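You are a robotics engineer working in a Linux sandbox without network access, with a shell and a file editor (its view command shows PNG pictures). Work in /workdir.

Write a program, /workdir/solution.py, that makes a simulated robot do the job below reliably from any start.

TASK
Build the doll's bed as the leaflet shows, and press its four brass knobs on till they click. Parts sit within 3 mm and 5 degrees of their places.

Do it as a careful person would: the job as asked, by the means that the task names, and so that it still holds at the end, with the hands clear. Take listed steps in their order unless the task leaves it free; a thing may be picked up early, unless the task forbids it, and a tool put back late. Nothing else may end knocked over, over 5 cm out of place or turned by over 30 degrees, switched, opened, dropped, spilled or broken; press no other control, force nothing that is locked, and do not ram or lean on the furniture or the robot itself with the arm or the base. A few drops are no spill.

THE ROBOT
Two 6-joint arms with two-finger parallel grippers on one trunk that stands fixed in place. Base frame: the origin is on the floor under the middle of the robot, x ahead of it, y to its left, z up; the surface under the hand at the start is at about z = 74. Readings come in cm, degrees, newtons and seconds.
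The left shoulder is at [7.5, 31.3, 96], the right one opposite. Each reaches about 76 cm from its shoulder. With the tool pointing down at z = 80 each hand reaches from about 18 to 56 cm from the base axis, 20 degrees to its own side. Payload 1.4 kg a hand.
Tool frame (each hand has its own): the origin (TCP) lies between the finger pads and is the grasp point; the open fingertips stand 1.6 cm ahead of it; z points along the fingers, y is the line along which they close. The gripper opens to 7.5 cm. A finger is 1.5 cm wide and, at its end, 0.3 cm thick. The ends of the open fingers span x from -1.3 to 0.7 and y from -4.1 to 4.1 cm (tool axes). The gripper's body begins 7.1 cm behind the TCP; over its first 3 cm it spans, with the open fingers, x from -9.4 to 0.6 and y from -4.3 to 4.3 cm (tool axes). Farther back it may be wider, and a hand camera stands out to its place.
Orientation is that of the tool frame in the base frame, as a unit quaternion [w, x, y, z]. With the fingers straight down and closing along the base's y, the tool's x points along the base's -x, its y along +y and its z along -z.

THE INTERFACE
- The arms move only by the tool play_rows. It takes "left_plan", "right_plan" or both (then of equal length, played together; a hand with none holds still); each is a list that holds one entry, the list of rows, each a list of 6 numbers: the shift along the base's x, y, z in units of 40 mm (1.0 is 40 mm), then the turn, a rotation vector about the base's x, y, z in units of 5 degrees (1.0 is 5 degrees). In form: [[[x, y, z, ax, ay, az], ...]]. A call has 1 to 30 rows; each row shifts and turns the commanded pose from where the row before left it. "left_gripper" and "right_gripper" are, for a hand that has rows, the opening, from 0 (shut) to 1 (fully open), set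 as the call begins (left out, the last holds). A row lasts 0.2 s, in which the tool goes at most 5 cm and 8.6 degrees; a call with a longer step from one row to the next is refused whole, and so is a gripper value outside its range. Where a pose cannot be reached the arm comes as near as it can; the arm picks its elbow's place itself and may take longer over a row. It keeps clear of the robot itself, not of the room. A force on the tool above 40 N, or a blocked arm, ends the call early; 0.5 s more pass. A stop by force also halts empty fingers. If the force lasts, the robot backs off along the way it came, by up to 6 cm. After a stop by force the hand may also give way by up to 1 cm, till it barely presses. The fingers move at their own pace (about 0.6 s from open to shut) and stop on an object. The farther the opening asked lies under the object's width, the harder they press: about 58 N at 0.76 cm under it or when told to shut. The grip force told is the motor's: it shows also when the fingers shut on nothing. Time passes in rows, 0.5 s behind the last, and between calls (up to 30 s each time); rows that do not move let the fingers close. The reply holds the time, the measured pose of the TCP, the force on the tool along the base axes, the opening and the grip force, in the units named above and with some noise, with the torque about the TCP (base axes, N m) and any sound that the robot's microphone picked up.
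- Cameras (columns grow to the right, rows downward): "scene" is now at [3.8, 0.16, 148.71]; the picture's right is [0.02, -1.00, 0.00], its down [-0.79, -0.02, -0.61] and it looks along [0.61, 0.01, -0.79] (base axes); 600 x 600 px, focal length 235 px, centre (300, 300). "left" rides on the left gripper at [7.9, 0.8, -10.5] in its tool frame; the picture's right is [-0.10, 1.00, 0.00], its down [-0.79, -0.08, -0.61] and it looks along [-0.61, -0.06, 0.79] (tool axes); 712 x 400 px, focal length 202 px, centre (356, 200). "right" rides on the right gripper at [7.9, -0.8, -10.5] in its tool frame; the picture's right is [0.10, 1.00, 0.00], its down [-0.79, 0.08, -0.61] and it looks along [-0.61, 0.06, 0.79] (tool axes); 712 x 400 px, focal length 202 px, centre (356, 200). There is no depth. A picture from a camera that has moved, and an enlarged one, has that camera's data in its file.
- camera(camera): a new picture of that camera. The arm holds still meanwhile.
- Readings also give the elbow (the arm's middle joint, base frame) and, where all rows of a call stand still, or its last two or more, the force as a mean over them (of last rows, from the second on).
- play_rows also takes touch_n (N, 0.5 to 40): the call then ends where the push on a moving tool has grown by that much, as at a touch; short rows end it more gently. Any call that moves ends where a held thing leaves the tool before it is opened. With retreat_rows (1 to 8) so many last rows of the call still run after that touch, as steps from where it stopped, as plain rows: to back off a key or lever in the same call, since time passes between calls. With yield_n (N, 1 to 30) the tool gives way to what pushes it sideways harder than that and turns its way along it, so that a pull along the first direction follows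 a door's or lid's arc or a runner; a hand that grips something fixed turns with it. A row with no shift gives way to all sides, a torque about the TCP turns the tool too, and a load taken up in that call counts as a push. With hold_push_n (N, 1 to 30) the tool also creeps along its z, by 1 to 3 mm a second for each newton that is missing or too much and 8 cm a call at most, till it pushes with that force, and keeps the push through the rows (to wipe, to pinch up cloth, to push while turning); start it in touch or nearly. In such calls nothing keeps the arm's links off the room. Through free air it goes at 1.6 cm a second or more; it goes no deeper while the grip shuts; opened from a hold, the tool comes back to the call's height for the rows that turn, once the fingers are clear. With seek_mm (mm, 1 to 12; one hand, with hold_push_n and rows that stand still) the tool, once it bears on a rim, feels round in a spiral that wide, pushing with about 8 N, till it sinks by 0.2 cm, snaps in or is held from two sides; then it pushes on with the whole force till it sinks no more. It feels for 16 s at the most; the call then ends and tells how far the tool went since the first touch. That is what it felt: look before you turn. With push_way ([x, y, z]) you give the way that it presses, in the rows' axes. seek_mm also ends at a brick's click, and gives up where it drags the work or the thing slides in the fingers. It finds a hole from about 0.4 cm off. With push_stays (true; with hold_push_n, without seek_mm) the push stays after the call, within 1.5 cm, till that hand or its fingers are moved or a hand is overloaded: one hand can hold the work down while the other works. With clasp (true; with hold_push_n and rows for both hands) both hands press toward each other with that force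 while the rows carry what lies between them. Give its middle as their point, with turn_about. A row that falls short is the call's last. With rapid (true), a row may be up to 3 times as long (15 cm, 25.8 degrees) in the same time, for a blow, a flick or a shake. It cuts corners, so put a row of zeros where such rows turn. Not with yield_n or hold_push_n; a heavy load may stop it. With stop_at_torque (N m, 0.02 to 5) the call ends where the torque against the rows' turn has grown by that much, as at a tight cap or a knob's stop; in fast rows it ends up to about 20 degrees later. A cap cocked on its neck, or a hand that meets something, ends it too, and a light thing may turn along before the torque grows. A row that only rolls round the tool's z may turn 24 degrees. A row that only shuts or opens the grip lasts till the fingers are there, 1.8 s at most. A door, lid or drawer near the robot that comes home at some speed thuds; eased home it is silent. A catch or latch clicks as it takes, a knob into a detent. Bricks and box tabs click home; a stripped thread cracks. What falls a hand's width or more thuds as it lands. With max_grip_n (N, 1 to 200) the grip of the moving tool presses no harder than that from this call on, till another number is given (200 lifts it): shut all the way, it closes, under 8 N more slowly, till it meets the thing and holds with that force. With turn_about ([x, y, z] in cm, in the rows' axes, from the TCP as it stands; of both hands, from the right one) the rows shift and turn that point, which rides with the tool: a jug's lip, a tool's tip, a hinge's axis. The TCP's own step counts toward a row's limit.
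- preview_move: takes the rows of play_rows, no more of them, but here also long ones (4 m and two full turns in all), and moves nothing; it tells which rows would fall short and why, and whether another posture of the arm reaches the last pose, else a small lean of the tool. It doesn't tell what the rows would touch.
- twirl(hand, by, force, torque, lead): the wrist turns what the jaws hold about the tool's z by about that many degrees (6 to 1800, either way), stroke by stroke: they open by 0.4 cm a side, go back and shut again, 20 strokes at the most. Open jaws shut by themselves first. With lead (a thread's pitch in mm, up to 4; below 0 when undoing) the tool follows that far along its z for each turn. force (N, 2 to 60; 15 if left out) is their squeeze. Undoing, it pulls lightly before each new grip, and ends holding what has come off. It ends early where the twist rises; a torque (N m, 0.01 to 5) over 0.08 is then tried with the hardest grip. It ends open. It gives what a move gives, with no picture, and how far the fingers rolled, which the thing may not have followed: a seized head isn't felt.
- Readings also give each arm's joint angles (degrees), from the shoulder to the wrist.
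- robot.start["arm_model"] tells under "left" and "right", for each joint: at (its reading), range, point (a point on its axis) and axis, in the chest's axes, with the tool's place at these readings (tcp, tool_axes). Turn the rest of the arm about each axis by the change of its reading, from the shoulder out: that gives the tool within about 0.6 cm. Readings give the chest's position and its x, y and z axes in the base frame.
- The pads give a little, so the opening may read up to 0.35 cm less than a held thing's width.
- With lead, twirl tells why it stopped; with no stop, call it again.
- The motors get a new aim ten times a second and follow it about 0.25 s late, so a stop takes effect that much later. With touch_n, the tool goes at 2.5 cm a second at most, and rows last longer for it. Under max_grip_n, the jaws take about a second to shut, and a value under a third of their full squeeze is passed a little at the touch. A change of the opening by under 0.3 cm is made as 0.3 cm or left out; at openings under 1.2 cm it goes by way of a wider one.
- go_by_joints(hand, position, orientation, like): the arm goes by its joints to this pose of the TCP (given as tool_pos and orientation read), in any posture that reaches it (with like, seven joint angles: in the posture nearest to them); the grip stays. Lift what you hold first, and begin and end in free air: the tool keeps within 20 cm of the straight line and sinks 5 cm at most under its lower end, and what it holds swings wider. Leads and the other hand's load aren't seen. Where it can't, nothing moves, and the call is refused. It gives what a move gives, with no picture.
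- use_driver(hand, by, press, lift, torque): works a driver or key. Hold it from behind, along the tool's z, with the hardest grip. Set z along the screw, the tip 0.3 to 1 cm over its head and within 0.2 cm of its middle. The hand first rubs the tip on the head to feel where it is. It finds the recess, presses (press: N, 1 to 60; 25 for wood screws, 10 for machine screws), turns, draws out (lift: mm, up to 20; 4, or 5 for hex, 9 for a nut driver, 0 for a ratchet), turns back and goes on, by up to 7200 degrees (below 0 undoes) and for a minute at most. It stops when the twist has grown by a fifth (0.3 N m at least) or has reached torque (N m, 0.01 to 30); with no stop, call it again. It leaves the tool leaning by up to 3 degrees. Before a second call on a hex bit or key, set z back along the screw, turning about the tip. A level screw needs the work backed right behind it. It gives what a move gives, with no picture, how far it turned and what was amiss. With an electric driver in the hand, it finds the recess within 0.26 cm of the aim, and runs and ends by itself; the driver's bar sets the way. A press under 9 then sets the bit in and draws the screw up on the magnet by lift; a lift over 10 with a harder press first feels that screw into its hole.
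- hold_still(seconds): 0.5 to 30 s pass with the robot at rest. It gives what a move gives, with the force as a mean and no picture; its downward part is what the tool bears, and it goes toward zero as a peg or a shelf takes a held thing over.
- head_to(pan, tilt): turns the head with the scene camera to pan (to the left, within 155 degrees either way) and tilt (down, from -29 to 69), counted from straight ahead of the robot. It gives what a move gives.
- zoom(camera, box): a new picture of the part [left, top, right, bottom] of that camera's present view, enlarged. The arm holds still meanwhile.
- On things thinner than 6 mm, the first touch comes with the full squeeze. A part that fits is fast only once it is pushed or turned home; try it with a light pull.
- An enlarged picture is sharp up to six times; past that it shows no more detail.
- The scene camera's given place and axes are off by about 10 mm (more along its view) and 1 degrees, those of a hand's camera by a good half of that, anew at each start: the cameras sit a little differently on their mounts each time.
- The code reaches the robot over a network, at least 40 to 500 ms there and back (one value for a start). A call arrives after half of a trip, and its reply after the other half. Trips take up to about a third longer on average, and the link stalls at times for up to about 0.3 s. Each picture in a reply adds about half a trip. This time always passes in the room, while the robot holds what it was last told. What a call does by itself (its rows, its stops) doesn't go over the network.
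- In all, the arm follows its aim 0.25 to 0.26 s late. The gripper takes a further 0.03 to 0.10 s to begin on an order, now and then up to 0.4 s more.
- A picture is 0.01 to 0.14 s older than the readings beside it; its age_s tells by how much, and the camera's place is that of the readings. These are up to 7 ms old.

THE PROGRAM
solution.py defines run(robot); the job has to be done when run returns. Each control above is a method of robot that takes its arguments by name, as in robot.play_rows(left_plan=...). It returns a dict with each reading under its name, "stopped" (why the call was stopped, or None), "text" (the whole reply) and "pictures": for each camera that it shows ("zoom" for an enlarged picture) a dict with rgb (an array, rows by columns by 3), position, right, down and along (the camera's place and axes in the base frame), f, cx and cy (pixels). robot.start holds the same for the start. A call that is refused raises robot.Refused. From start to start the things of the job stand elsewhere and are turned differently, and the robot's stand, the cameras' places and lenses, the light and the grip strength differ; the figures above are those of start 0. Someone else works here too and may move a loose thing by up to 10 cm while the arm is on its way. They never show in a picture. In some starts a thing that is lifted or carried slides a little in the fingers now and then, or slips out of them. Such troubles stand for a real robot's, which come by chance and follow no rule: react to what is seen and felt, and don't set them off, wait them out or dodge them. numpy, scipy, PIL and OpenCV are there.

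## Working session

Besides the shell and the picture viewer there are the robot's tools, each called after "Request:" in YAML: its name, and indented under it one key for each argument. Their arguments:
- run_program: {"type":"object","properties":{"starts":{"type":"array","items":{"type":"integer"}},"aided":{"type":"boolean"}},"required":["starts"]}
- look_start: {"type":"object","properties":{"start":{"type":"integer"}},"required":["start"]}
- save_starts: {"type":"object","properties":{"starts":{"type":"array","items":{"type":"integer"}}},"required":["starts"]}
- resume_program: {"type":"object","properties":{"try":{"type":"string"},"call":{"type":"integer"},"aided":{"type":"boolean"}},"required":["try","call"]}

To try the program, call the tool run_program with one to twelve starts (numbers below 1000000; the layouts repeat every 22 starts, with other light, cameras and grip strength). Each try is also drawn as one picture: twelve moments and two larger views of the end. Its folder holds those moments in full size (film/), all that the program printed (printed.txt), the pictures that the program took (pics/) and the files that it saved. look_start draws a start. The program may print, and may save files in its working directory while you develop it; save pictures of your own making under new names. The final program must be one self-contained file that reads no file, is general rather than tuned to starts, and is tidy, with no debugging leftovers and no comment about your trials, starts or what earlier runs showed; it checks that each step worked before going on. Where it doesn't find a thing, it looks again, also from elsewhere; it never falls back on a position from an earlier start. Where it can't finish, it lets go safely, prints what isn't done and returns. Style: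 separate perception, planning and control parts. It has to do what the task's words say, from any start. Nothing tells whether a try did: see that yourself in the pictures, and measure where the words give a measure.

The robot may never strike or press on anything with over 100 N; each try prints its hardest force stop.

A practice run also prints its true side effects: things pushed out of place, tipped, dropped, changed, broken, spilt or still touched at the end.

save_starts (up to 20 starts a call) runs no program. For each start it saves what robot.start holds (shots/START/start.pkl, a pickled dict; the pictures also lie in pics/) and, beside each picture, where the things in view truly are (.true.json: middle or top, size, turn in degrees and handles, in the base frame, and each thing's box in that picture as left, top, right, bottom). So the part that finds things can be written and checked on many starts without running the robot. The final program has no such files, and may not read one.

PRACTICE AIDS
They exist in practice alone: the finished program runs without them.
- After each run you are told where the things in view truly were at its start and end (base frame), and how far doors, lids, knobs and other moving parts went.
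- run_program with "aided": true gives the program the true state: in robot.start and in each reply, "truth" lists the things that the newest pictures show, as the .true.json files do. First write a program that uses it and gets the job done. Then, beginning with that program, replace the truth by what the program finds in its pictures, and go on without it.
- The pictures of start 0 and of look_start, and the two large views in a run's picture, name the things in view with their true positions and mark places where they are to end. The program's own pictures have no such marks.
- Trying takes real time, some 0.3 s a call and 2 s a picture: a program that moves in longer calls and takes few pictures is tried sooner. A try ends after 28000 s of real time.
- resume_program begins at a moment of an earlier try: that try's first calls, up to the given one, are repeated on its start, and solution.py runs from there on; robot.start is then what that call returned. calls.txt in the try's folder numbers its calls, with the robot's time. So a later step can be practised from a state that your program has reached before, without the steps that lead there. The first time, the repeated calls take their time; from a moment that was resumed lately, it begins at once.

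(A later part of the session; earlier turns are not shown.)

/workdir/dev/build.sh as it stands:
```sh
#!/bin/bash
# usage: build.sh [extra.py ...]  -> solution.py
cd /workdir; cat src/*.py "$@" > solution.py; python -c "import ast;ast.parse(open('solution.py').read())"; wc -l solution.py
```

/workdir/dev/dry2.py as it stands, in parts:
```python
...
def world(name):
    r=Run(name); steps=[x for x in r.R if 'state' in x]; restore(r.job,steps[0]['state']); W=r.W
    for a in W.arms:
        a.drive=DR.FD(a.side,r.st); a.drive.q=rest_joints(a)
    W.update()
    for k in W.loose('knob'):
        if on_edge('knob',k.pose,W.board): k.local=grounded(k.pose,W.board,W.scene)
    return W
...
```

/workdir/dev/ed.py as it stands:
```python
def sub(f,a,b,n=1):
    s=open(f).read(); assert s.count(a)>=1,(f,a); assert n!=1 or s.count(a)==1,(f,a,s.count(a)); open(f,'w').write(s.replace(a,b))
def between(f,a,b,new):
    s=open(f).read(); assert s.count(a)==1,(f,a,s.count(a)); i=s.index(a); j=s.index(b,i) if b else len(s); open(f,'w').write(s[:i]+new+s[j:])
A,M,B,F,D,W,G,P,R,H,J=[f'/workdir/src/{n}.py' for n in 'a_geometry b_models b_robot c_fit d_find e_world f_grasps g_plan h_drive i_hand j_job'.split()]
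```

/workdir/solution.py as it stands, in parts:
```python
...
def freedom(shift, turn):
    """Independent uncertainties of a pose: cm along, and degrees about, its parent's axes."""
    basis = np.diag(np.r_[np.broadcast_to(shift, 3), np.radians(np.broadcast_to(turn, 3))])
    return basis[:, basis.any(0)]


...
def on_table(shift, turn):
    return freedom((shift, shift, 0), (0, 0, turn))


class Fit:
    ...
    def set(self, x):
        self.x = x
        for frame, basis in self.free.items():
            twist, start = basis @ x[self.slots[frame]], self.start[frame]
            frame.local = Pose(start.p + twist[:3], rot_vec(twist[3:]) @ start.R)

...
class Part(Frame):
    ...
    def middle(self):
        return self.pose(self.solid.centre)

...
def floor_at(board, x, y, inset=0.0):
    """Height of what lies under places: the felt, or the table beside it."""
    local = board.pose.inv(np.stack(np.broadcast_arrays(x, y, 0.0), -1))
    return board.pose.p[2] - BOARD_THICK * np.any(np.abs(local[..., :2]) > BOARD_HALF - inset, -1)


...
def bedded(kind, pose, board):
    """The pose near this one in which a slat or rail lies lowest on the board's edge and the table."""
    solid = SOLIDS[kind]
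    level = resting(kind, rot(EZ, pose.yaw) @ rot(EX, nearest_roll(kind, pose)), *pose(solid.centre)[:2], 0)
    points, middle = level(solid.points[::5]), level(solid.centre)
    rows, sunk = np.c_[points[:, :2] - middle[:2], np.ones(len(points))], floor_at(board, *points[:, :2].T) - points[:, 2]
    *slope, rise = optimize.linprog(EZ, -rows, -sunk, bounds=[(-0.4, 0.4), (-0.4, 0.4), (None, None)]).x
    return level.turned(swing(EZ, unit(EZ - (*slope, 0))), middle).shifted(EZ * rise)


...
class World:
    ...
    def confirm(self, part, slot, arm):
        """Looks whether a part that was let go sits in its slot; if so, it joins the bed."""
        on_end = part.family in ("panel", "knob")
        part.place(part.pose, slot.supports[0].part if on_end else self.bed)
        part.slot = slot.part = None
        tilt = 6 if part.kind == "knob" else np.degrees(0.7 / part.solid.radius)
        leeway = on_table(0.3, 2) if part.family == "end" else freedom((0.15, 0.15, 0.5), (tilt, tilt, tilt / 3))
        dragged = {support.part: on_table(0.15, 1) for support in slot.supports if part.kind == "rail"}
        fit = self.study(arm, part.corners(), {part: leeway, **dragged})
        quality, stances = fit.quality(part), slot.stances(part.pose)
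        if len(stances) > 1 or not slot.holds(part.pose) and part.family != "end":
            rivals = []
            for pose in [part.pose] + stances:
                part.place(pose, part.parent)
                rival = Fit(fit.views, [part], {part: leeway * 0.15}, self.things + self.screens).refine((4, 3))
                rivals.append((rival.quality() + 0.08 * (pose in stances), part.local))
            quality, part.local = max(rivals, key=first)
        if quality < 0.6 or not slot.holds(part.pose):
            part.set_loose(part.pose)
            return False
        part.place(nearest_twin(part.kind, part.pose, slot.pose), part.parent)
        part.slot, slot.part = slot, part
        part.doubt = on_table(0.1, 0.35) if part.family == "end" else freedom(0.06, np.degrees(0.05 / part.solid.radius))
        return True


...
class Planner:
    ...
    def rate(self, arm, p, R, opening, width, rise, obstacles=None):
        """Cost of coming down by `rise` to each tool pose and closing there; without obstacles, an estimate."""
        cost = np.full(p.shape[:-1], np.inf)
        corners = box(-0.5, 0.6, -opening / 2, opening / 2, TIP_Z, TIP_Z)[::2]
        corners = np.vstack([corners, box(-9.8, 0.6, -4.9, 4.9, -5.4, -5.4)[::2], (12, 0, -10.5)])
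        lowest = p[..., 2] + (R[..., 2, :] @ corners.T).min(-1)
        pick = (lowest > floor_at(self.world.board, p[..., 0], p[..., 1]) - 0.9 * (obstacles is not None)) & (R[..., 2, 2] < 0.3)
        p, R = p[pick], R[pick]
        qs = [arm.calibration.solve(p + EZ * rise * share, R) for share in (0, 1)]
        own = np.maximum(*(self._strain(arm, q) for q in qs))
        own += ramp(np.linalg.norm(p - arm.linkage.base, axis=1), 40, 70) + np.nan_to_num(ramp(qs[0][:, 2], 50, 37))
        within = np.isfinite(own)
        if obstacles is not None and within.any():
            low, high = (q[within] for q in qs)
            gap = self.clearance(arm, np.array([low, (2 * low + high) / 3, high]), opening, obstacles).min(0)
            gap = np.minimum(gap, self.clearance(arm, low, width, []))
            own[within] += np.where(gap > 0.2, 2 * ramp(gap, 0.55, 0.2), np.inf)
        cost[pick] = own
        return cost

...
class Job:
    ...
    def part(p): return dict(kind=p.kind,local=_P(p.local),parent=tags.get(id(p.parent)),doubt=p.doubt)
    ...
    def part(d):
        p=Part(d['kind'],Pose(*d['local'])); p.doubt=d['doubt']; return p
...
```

```bash
cd /workdir; cat src/i_hand.py; awk 'length>120{print FILENAME": "FNR": "length}' src/*.py; python -m pyflakes --version 2>/dev/null
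```

```text
# ======================================================================================
# Control: what a hand does with a part
# ======================================================================================

JOINT_SETS = np.array(list(itertools.product((False, True), repeat=6))[1:])


def best_nudge(rows, miss):
    """The step of the fewest and steadiest joints that takes away a miss (in tolerances)."""
    def trial(used):
        own, step = rows[:, used], np.zeros(6)
        step[used] = np.linalg.solve(own.T @ own + 0.15 * np.eye(used.sum()), own.T @ miss)
        left = miss - rows @ step
        scatter = np.sum((own * Drive.SCATTER[used]) ** 2)
        return left @ left + scatter + 0.15 * step @ step + 100 * max(0, np.abs(left).max() - 0.7), step

    return min(map(trial, JOINT_SETS), key=first)[1]


class Hand:
    GATE, BITES, DROP = 0.4, (0.45, 0.62), 0.3
    IN_GRIP = freedom((0.35, 0.06, 0.35), (0.8, 4, 0.8))
    BALL_IN_GRIP = freedom((0.25, 0.06, 0.25), 6)
    PLATE_IN_GRIP = freedom((0.35, 0.06, 0.35), (1.2, 4, 1.2))
    PUSHES, SURGES, ROCKING = (15, 19, 22, 24.5, 27, 30), (35, 42), (0.6, 0.8)

    def __init__(self, world, planner, arm):
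        self.world, self.planner, self.arm, self.drive = world, planner, arm, arm.drive
        self.load, self.grasp, self.origin, self.taken_at = None, None, None, None
        self.trail = []

    # ---- moving -----------------------------------------------------------------------

    def _checked(self, stopped):
        """Takes in what a move did, and notices a lost part or a stop."""
        self.world.update()
        if self.load is not None and self.arm.opening < max(self.grasp.width - 0.45, 0.2):
            part = self.load
            if self.arm.opening > 0.3:
                self.grasp = Grasp(self.grasp.local, self.arm.opening + 0.05, 0)
                self.world.find_in_hand(part, self.arm)
                raise Setback(f"the {part.kind} shifted in the fingers")
            self.load = None
            if part.slot is None:
                self.world.forget(part)
            else:
                part.set_loose(level_with_slot(part))
            raise Setback(f"the {part.kind} left the fingers")
        if stopped:
            raise Setback(f"the arm stopped: {stopped}")

    def _joints_for(self, pose):
        """The joint angles for a tool pose, or for one close by if the arm can't quite reach it."""
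        calibration, linkage = self.arm.calibration, self.arm.linkage
        q = np.clip(calibration.solve(pose.p, pose.R, nearest=True), linkage.low + 0.5, linkage.high - 0.5)
        if calibration.pose(q).gap_to(pose)[0] > 0.8:
            raise Setback("a pose is out of reach")
        return q

    def _reaches(self, pose):
        return self.arm.linkage.room(self.arm.calibration.solve(pose.p, pose.R)) > 0.5

    def _take_route(self, goal, opening):
        """Goes round everything to these joint angles; returns whether there was a way."""
        widest = max(opening or 0, self.arm.opening)
        route = self.arm.linkage.room(goal) > 0.5 and self.planner.route(self.arm, goal, widest, self.load)
        if route:
            self.trail = route[::-1] + [self.arm.q]
            self._checked(self.drive.travel(route, opening))
        return bool(route)

    def travel(self, goal, opening=None):
        """Goes to these joint angles; out of a tight spot, it first goes back the way it came."""
        if self._take_route(goal, opening):
            return
        stuck = not self.planner.route(self.arm, rest_joints(self.arm), self.arm.opening, self.load)
        if not (stuck and self.trail and self.planner.passable(self.arm, self.trail, self.load)):
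            raise Setback("no way is clear")
        trail, self.trail = self.trail, []
        self._checked(self.drive.travel(trail))
        self.travel(goal, opening)

    def go_near(self, pose, opening=None):
        self.travel(self.planner.vantage(self.arm, pose, opening or self.arm.opening, self.load), opening)

    def glide(self, *poses, speed=1.1, opening=None):
        """Takes the tool along straight lines through these poses, by `speed` cm a row."""
        path = []
        for a, b in zip((self.arm.tool.pose, *poses), poses):
            shift, turn = a.gap_to(b)
            path += [self._joints_for(a.toward(b, share)) for share in eased(max(shift, turn / 4) / speed)]
        self._checked(self.drive.follow(path, opening))

    def rise(self, height):
        """Goes straight up, as far as the arm reaches."""
        tool = self.arm.tool.pose
        within = list(filter(self._reaches, (tool.shifted(EZ * height * share) for share in (1, 0.8, 0.6, 0.4))))
        if within:
            self.glide(within[0])

    def rest(self):
        if np.abs(self.arm.q - rest_joints(self.arm)).max() > 5:
            self.travel(rest_joints(self.arm))

    def face(self, slot):
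        """Turns the hand's camera on a joint from the side; returns whether it could."""
        q = self.planner.lookout(self.arm, slot)
        return q is not None and self._take_route(q, FULL_OPENING)

    def _motion(self, points):
        """How points that ride on the tool move for a degree of each joint."""
        J = self.arm.linkage.jacobian(self.arm.q + self.arm.calibration.error(self.arm.q))
        return J[:3].T + cross(J[3:].T[None], (points - self.arm.tool.pose.p)[:, None])

    def _miss(self, body, goal, keys, above=0.0):
        """How the joints move key points, and how far those are off, in tolerances.

        A body that is to wait `above` its goal has to be where the shoulder alone would take it there.
        """
        points = body.pose(keys[:, :3])
        motion, miss = self._motion(points), goal(keys[:, :3]) - points
        if above:
            slant = motion[:, 1] / motion[:, 1, 2:] - EZ
            miss = miss - slant * miss[:, 2:] + EZ * above
            motion = motion - slant[:, None] * motion[..., 2:]
        rows = np.swapaxes(motion @ goal.R / keys[:, None, 3:], 1, 2).reshape(-1, 6)
        return rows, (miss @ goal.R / keys[:, 3:]).ravel()

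    def error(self, body, goal, keys, above=0.0):
        return np.abs(self._miss(body, goal, keys, above)[1]).max()

    def steer(self, body, goal, keys, above=0.0, slack=1.0, tries=8):
        """Nudges the joints till a body is at its goal; returns how many nudges that took."""
        errors = []
        for count in range(tries):
            rows, miss = self._miss(body, goal, keys, above)
            errors.append(np.abs(miss).max() / slack)
            caught = count > 2 and min(errors[-3:]) > max(2.5, 0.8 * errors[-4])
            if caught or errors[-1] <= 1 + 0.04 * count:
                return count
            self._checked(self.drive.follow([self.arm.q + best_nudge(rows / slack, miss / slack)]))
        return tries

    def _drag(self, shift):
        """Shifts the tool against friction: its aim runs on till it has followed."""
        q, start, way, lead = self.arm.q, self.arm.tool.pose, unit(shift), 0.0
        step = self._joints_for(start.shifted(way)) - q
        ready = np.select([step > 0.4, step < -0.4], list(q + self.drive.leads(q)), self.drive.idle(q))
        for _ in range(14):
            left = (start.p + shift - self.arm.tool.pose.p) @ way
            if left < 0.05:
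                break
            lead += min(left, 0.2)
            self._checked(self.drive.play([ready + lead * step] * 2))
        self._checked(self.drive.play([self.drive.idle(self.arm.q)]))

    def _dip(self, body, level):
        """Takes a body's origin to a level by the shoulder alone, the steadiest way up or down."""
        sign = np.sign(level - body.pose.p[2])
        for count in range(4):
            way = level - body.pose.p[2]
            if way * sign < 0.12:
                break
            step = (way + sign * 0.2 * count) / self._motion(body.pose.p[None])[0, 1, 2]
            path = [self.arm.q + (0, step * share, 0, 0, 0, 0) for share in (0.5, 1)]
            self._checked(self.drive.follow(path, adapt=False))

    def _roomiest(self, poses, width, obstacles):
        """The opening that leaves the fingers most room about a part of this width, and that room."""
        q = np.array([self.arm.calibration.solve(pose.p, pose.R) for pose in poses])
        openings = width + np.array([0.9, 1.2, 1.6, 2.1, 2.8])
        heights = np.array([self.planner.clearance(self.arm, q[0], opening, []) for opening in openings])
        openings = openings[~(heights < min(0.4, heights[0] - 0.03))]
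        gaps = [min(np.nan_to_num(self.planner.clearance(self.arm, q, opening, obstacles, floor=False)).min(),
                    (opening - width) / 2) for opening in openings]
        return openings[np.argmax(gaps)], max(gaps)

    # ---- taking -----------------------------------------------------------------------

    def _approach(self, part, pick, span, lift):
        """Comes down till the open fingers stand about a part; returns False if they have no room or reach."""
        poses = [pick.shifted(EZ * lift * share) for share in (0, 0.3, 0.6)]
        if not all(map(self._reaches, poses)):
            return False
        board = [self.world.board] * self.world.off_felt(part)
        opening, room = self._roomiest(poses, span, self.planner.obstacles(part) + board)
        if room < 0.05:
            return False
        stages = [min(lift, 3.2), 1.4] if room < 0.7 else []
        self.glide(pick.shifted(EZ * (lift - 0.6)), pick.shifted(EZ * (stages + [0])[0]), opening=opening)
        for height, below in zip(stages, stages[1:] + [0]):
            self.steer(self.arm.tool, pick.shifted(EZ * height), FINGER_KEYS, slack=1.2, tries=3)
            self.glide(pick.shifted(EZ * below), speed=0.6)
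        self.steer(self.arm.tool, pick, FINGER_KEYS, tries=6)
        if self.error(self.arm.tool, pick, FINGER_KEYS) > 2.5:
            self.rise(lift)
            raise Setback(f"something keeps the fingers from the {part.kind}")
        if board and self.arm.tool.pose.p[2] > pick.p[2] + 0.15:
            self._dip(self.arm.tool, self.arm.tool.pose.p[2] + 0.2)
        return True

    def _close_on(self, part, grasp, pick):
        self._checked(self.drive.grip(0))
        if not (1 if grasp.rough else grasp.width - 0.4) < self.arm.opening < grasp.width + 0.35:
            self._checked(self.drive.grip(grasp.span + 1.2))
            self.rise(self.planner.LIFT)
            raise Setback(f"the fingers didn't get the {part.kind}")
        off = self.arm.tool.pose.twist_to(pick).reshape(2, 3) @ self.arm.tool.pose.R
        part.parent, part.local = self.arm.tool, Pose(off[0] * (1, 0, 1), rot_vec(off[1] * EY)) @ grasp.local.inv
        part.doubt = {"knob": self.BALL_IN_GRIP,
                      "panel": pivoted(self.PLATE_IN_GRIP, part.local.p)}.get(part.family, self.IN_GRIP)
        self.load, self.origin = part, part.pose if grasp.rough else pick @ grasp.local.inv
        self.grasp, self.taken_at = Grasp(grasp.local, min(grasp.width, self.arm.opening + 0.05), 0), self.arm.tool.pose

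    def take(self, carry):
        """Picks a part up; returns False if a close look finds it lying otherwise than planned for."""
        part, grasp, lift = carry.part, carry.grasp, self.planner.LIFT
        expected = part.pose
        self.go_near(carry.pick.shifted(EZ * lift), grasp.span + 2)
        if not self.world.inspect(part, self.arm):
            raise Setback(f"the {part.kind} isn't where it was")
        found = nearest_twin(part.kind, part.pose, expected)
        shift, turn = expected.gap_to(found)
        pick = found @ expected.inv @ carry.pick
        if shift > 2 or turn > 15 or not self._approach(part, pick, grasp.span, lift):
            return False
        self._close_on(part, grasp, pick)
        self.rise(lift)
        if part.kind in BARS:
            self._check_grip(self.world.fit([self.world.hand_view(self.arm)], {part: part.doubt}))
        return True

    def _check_grip(self, fit):
        if self.load.kind in BARS and self.world.slippage(self.load, fit) > 1.8:
            raise Setback(f"the {self.load.kind} is held too far from where it should be")

    def _stand_over(self, carry, opening):
        """Looks at a part of the bed from just above; returns the tool's pose for working on it."""
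        part, expected = carry.part, carry.part.pose
        self.go_near(carry.pick.shifted(EZ * self.planner.LOW_LIFT), opening)
        if self.world.study(self.arm, part.corners()).quality(part) < self.world.POOR + 0.2 * (part.kind == "knob"):
            if part.kind == "knob":
                self.world.forget(part)
            raise Setback(f"the {part.kind} isn't where it was put")
        if part.kind == "knob":
            return carry.pick.shifted(part.pose.p - expected.p)
        return nearest_twin(part.kind, part.pose, expected) @ expected.inv @ carry.pick

    def _reach_for(self, carry):
        """Brings the open fingers about a part of the bed; returns the tool's pose for it."""
        pick = self._stand_over(carry, carry.grasp.width + 2.4)
        if not self._approach(carry.part, pick, carry.grasp.width, self.planner.LOW_LIFT):
            raise Setback(f"the fingers can't get about the {carry.part.kind}")
        self.steer(self.arm.tool, pick, FINGER_KEYS, slack=0.6, tries=4)
        return pick

    # ---- putting ----------------------------------------------------------------------

    def _tool_for(self, pose, height=0.0):
        return nearest_twin(self.load.kind, pose, self.load.pose).shifted(EZ * height) @ self.load.local.inv

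    def bring(self, pose, height):
        """Carries the held part to some height over a pose."""
        tool = pose.shifted(EZ * height) @ self.load.local.inv
        shift, turn = self.arm.tool.pose.gap_to(tool)
        if norm((tool.p - self.arm.tool.pose.p)[:2]) < 1.5 and turn < 10:
            self.glide(tool)
        else:
            self.go_near(tool)

    def let_go(self, settled, height):
        """Opens the fingers and draws them up; the part is expected to come to rest at a pose."""
        part, tool = self.load, self.arm.tool.pose
        poses = [tool.shifted(EZ * height * share) for share in (0, 0.3, 0.6)]
        opening, _ = self._roomiest(poses, self.grasp.width, self.planner.obstacles(part))
        self.load = None
        part.set_loose(settled, 2.5)
        self._checked(self.drive.grip(opening))
        if abs(tool.R[2, 1]) > 0.4:  # the lower finger would take the part up again
            self.glide(tool.shifted(-1.6 * tool.R[:, 2]))
        self.rise(height)

    def set_down(self, carry):
        part, lift = self.load, self.planner.LIFT
        self.bring(carry.release, lift)
        self.world.look(self.arm, {part: part.doubt})
        goal = self._tool_for(carry.release)
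        self.glide(goal.shifted(EZ * (lift - 1)), goal)
        self.steer(self.arm.tool, goal, FINGER_KEYS * (1, 1, 1, 2, 3, 1), tries=3)
        self.let_go(carry.settled, lift)

    def _study(self, slot):
        """Looks closely at the held part and its joint."""
        part = self.load
        focus = np.vstack([joint_points(part.kind, pose) for pose in (slot.gate, part.pose)])
        for leeway in (1, 3):
            fit = self.world.study(self.arm, focus, {part: part.doubt * leeway})
            if min(fit.quality(body) for body in [part] + [s.part for s in slot.supports]) > self.world.POOR:
                self._check_grip(fit)
                if leeway > 1 or fit.quality(part) > self.world.FAIR:
                    return
        raise Setback(f"the {part.kind} or its joint isn't where it should show")

    def _gate(self, slot):
        return nearest_twin(slot.kind, slot.gate, self.load.pose)

    def _line_up(self, slot):
        """Brings the held part to wait just over its gate; returns whether a look finds it about there."""
        part, keys, errors = self.load, JOINT_KEYS[slot.kind], [np.inf]
        lift, above = (EZ * self.DROP, 0) if part.family == "end" else (0, self.GATE)
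        for count in range(6):
            if self.steer(part, self._gate(slot).shifted(lift), keys, above):
                self._study(slot)
            errors.append(self.error(part, self._gate(slot).shifted(lift), keys, above))
            if errors[-1] < 1.4 + 0.15 * count or errors[-1] > 0.8 * errors[-2] > 2.8:
                break
        return errors[-1] < 3.5

    def _enter(self, slot):
        """Lowers the held part a little way through its gate; returns whether it went in."""
        part = self.load
        for bite in self.BITES:
            self._dip(part, slot.gate.p[2] - bite)
            self._study(slot)
            gate = self._gate(slot)
            off = (joint_points(part.kind, part.pose) - joint_points(part.kind, gate)) @ gate.R
            if off[:, 2].max() < -0.22 and np.abs(off[:, :2]).max() < 0.45:
                return True
            if off[:, 2].max() > -0.08:
                break
        self._dip(part, gate.p[2] + self.GATE)
        self._study(slot)
        return False

    def _insert(self, slot):
        """Takes the held part from over its slot into its joint; returns whether it went."""
        part, clear = self.load, slot.top - slot.entry + 0.9
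        self.drive.refresh()
        self._study(slot)
        self.glide(self._tool_for(slot.gate, clear + 1.0), self._tool_for(slot.gate, clear + 0.1))
        self._study(slot)
        self.steer(part, self._gate(slot), JOINT_KEYS[slot.kind], clear, slack=2.2, tries=4)
        for _ in range(4):
            if not self._line_up(slot):
                return False
            if part.family == "end" or self._enter(slot):
                return True
        return False

    def _back_out(self, slot):
        """Lifts the held part clear of its joint; if the bed comes along, puts both back."""
        part, low = self.load, self.arm.tool.pose
        height = part.pose.p[2] - slot.pose.p[2]
        self.rise(max(slot.hover - height, 0.5))
        fit = self.world.study(self.arm, joint_points(part.kind, slot.gate), {part: part.doubt * 2})
        if height < slot.entry and any(fit.quality(support.part) < self.world.POOR for support in slot.supports):
            self.glide(low)
            self.let_go(part.pose, self.planner.LIFT)
            raise Setback(f"the {part.kind} stuck in its joint")

    def seat(self, slot):
        """Puts the held part in its slot and lets go, or else lifts it clear; returns which."""
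        part, inside = self.load, False
        try:
            inside = self._insert(slot)
        finally:
            if self.load is not None and not inside:
                self._back_out(slot)
        if inside:
            height = part.pose.p[2] - slot.pose.p[2]
            if part.family == "panel":
                for level in np.linspace(height, 0.6, int(height / 3) + 2)[1:]:
                    self.glide(self._tool_for(slot.pose, level), speed=0.6)
            self.let_go(nearest_twin(part.kind, slot.pose, part.pose), self.planner.LIFT - 1.5 * (part.kind == "knob"))
        return inside

    # ---- working on the bed -----------------------------------------------------------

    def shunt(self, carry, slot):
        """Shifts a rail on the ends' bars till it drops, or presses it down if it rides on nothing.

        The fingers stand off-centre about a tooth and close by steps; the rail falls away from under them.
        """
        rail, tool, axis = carry.part, self.arm.tool, np.argmax(np.abs(carry.pick.R[:, 1] @ slot.pose.R))
        pick = self._stand_over(carry, carry.grasp.width + (2.6 if axis else 1.8))
        hitch = slot.hitch(rail.pose, [axis])
        pick = pick.shifted(slot.shunt(rail.pose, hitch)) if hitch else pick
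        self.glide(pick.shifted(EZ * 2.2), pick.shifted(EZ * 1.1))
        self.steer(tool, pick, FINGER_KEYS, above=0.9, slack=0.7, tries=5)
        if hitch:
            self._dip(tool, pick.p[2])
            for room in (1.4, 1.0, 0.6, 0.2, 0.7):
                self._checked(self.drive.grip(carry.grasp.width + room))
        else:
            self._dip(tool, pick.p[2] - 0.3 - (rail.pose.p - slot.pose.p)[2])
        self.rise(self.planner.LIFT)

    def square(self, carry, slot):
        """Shifts the end in a slot sideways into line: lifts it there, or drags it by its panel."""
        part, end, before = carry.part, slot.part, carry.part.pose
        self._close_on(part, carry.grasp, self._reach_for(carry))
        part.place(nearest_twin(part.kind, part.pose, before), self.arm.tool)
        try:
            for _ in range(5):
                self._study(part.slot)
                if abs(skew(slot)) < 0.06:
                    break
                if part is end:
                    self.steer(end, slot.pose.shifted(EZ * self.DROP), JOINT_KEYS[end.kind], tries=4)
                else:
                    play = end.pose.inv(part.pose.p)[0]
                    self._drag(-skew(slot) * slot.pose.R[:, 0])
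                    end.local = end.local @ Pose(EX * (end.pose.inv(part.pose.p)[0] - play))
        finally:
            if self.load is not None:
                self.let_go(level_with_slot(part), self.planner.LIFT)

    def press(self, carry, earlier):
        """Takes a knob that stands on its peg from above and bears down on it till it clicks."""
        self._reach_for(carry)
        self._checked(self.drive.grip(0))
        held = self.arm.opening
        if abs(held - carry.grasp.width) < 0.4:
            self.drive.bear_down(self.PUSHES, self.SURGES, self.ROCKING[earlier % 2] * rot(EZ, 137 * earlier) @ EX)
        self._checked(self.drive.grip(carry.grasp.width + 2))
        self.rise(self.planner.LOW_LIFT + 1)
        if held < 1:
            self.world.forget(carry.part)
            raise Setback("the knob isn't on its peg")
src/d_find.py: 93: 122
src/e_world.py: 340: 121
src/g_plan.py: 104: 129
```

```bash
cd /workdir; python - <<'E'
import sys; sys.path.insert(0,'dev')
from ed import *
sub(D,"""    rows, sunk = np.c_[points[:, :2] - middle[:2], np.ones(len(points))], floor_at(board, *points[:, :2].T) - points[:, 2]
""","""    rows = np.c_[points[:, :2] - middle[:2], np.ones(len(points))]
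    sunk = floor_at(board, *points[:, :2].T) - points[:, 2]
""")
sub(W,"""        part.doubt = on_table(0.1, 0.35) if part.family == "end" else freedom(0.06, np.degrees(0.05 / part.solid.radius))
""","""        part.doubt = (on_table(0.1, 0.35) if part.family == "end"
                      else freedom(0.06, np.degrees(0.05 / part.solid.radius)))
""")
sub(P,"""        pick = (lowest > floor_at(self.world.board, p[..., 0], p[..., 1]) - 0.9 * (obstacles is not None)) & (R[..., 2, 2] < 0.3)
""","""        floor = floor_at(self.world.board, p[..., 0], p[..., 1]) - 0.9 * (obstacles is not None)
        pick = (lowest > floor) & (R[..., 2, 2] < 0.3)
""")
E
bash dev/build.sh; awk 'length>120' solution.py | wc -l
grep -nE "open\(|pickle|import os|json|truth|imwrite|savez|environ|time\.sleep|TODO|XXX|debug" solution.py
python - <<'E'
import ast,re,collections
s=open('/workdir/solution.py').read(); t=ast.parse(s)
names=collections.Counter(re.findall(r"[A-Za-z_][A-Za-z_0-9]*",s))
defs=set()
for n in ast.walk(t):
    if isinstance(n,(ast.FunctionDef,ast.ClassDef)): defs.add(n.name)
    if isinstance(n,ast.Name) and isinstance(n.ctx,ast.Store): defs.add(n.id)
    if isinstance(n,ast.Attribute) and isinstance(n.ctx,ast.Store): defs.add(n.attr)
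    if isinstance(n,ast.alias): defs.add(n.asname or n.name)
print("defined once, never used:",[d for d in defs if names[d]<2])
E
python -c "import sys; sys.path.insert(0,'/workdir'); import solution; print(solution.run)"; cp -r src bak/src_052; cp solution.py bak/solution_052.py; diff -r bak/src_050 src
```

```text
3315 solution.py
0
defined once, never used: ['__call__', '__matmul__', 'run']
<function run at 0x7f68d1920d60>
diff -r bak/src_050/d_find.py src/d_find.py
93c93,94
<     rows, sunk = np.c_[points[:, :2] - middle[:2], np.ones(len(points))], floor_at(board, *points[:, :2].T) - points[:, 2]
---
>     rows = np.c_[points[:, :2] - middle[:2], np.ones(len(points))]
>     sunk = floor_at(board, *points[:, :2].T) - points[:, 2]
diff -r bak/src_050/e_world.py src/e_world.py
340c340,341
<         part.doubt = on_table(0.1, 0.35) if part.family == "end" else freedom(0.06, np.degrees(0.05 / part.solid.radius))
---
>         part.doubt = (on_table(0.1, 0.35) if part.family == "end"
>                       else freedom(0.06, np.degrees(0.05 / part.solid.radius)))
diff -r bak/src_050/g_plan.py src/g_plan.py
104c104,105
<         pick = (lowest > floor_at(self.world.board, p[..., 0], p[..., 1]) - 0.9 * (obstacles is not None)) & (R[..., 2, 2] < 0.3)
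---
>         floor = floor_at(self.world.board, p[..., 0], p[..., 1]) - 0.9 * (obstacles is not None)
>         pick = (lowest > floor) & (R[..., 2, 2] < 0.3)
```

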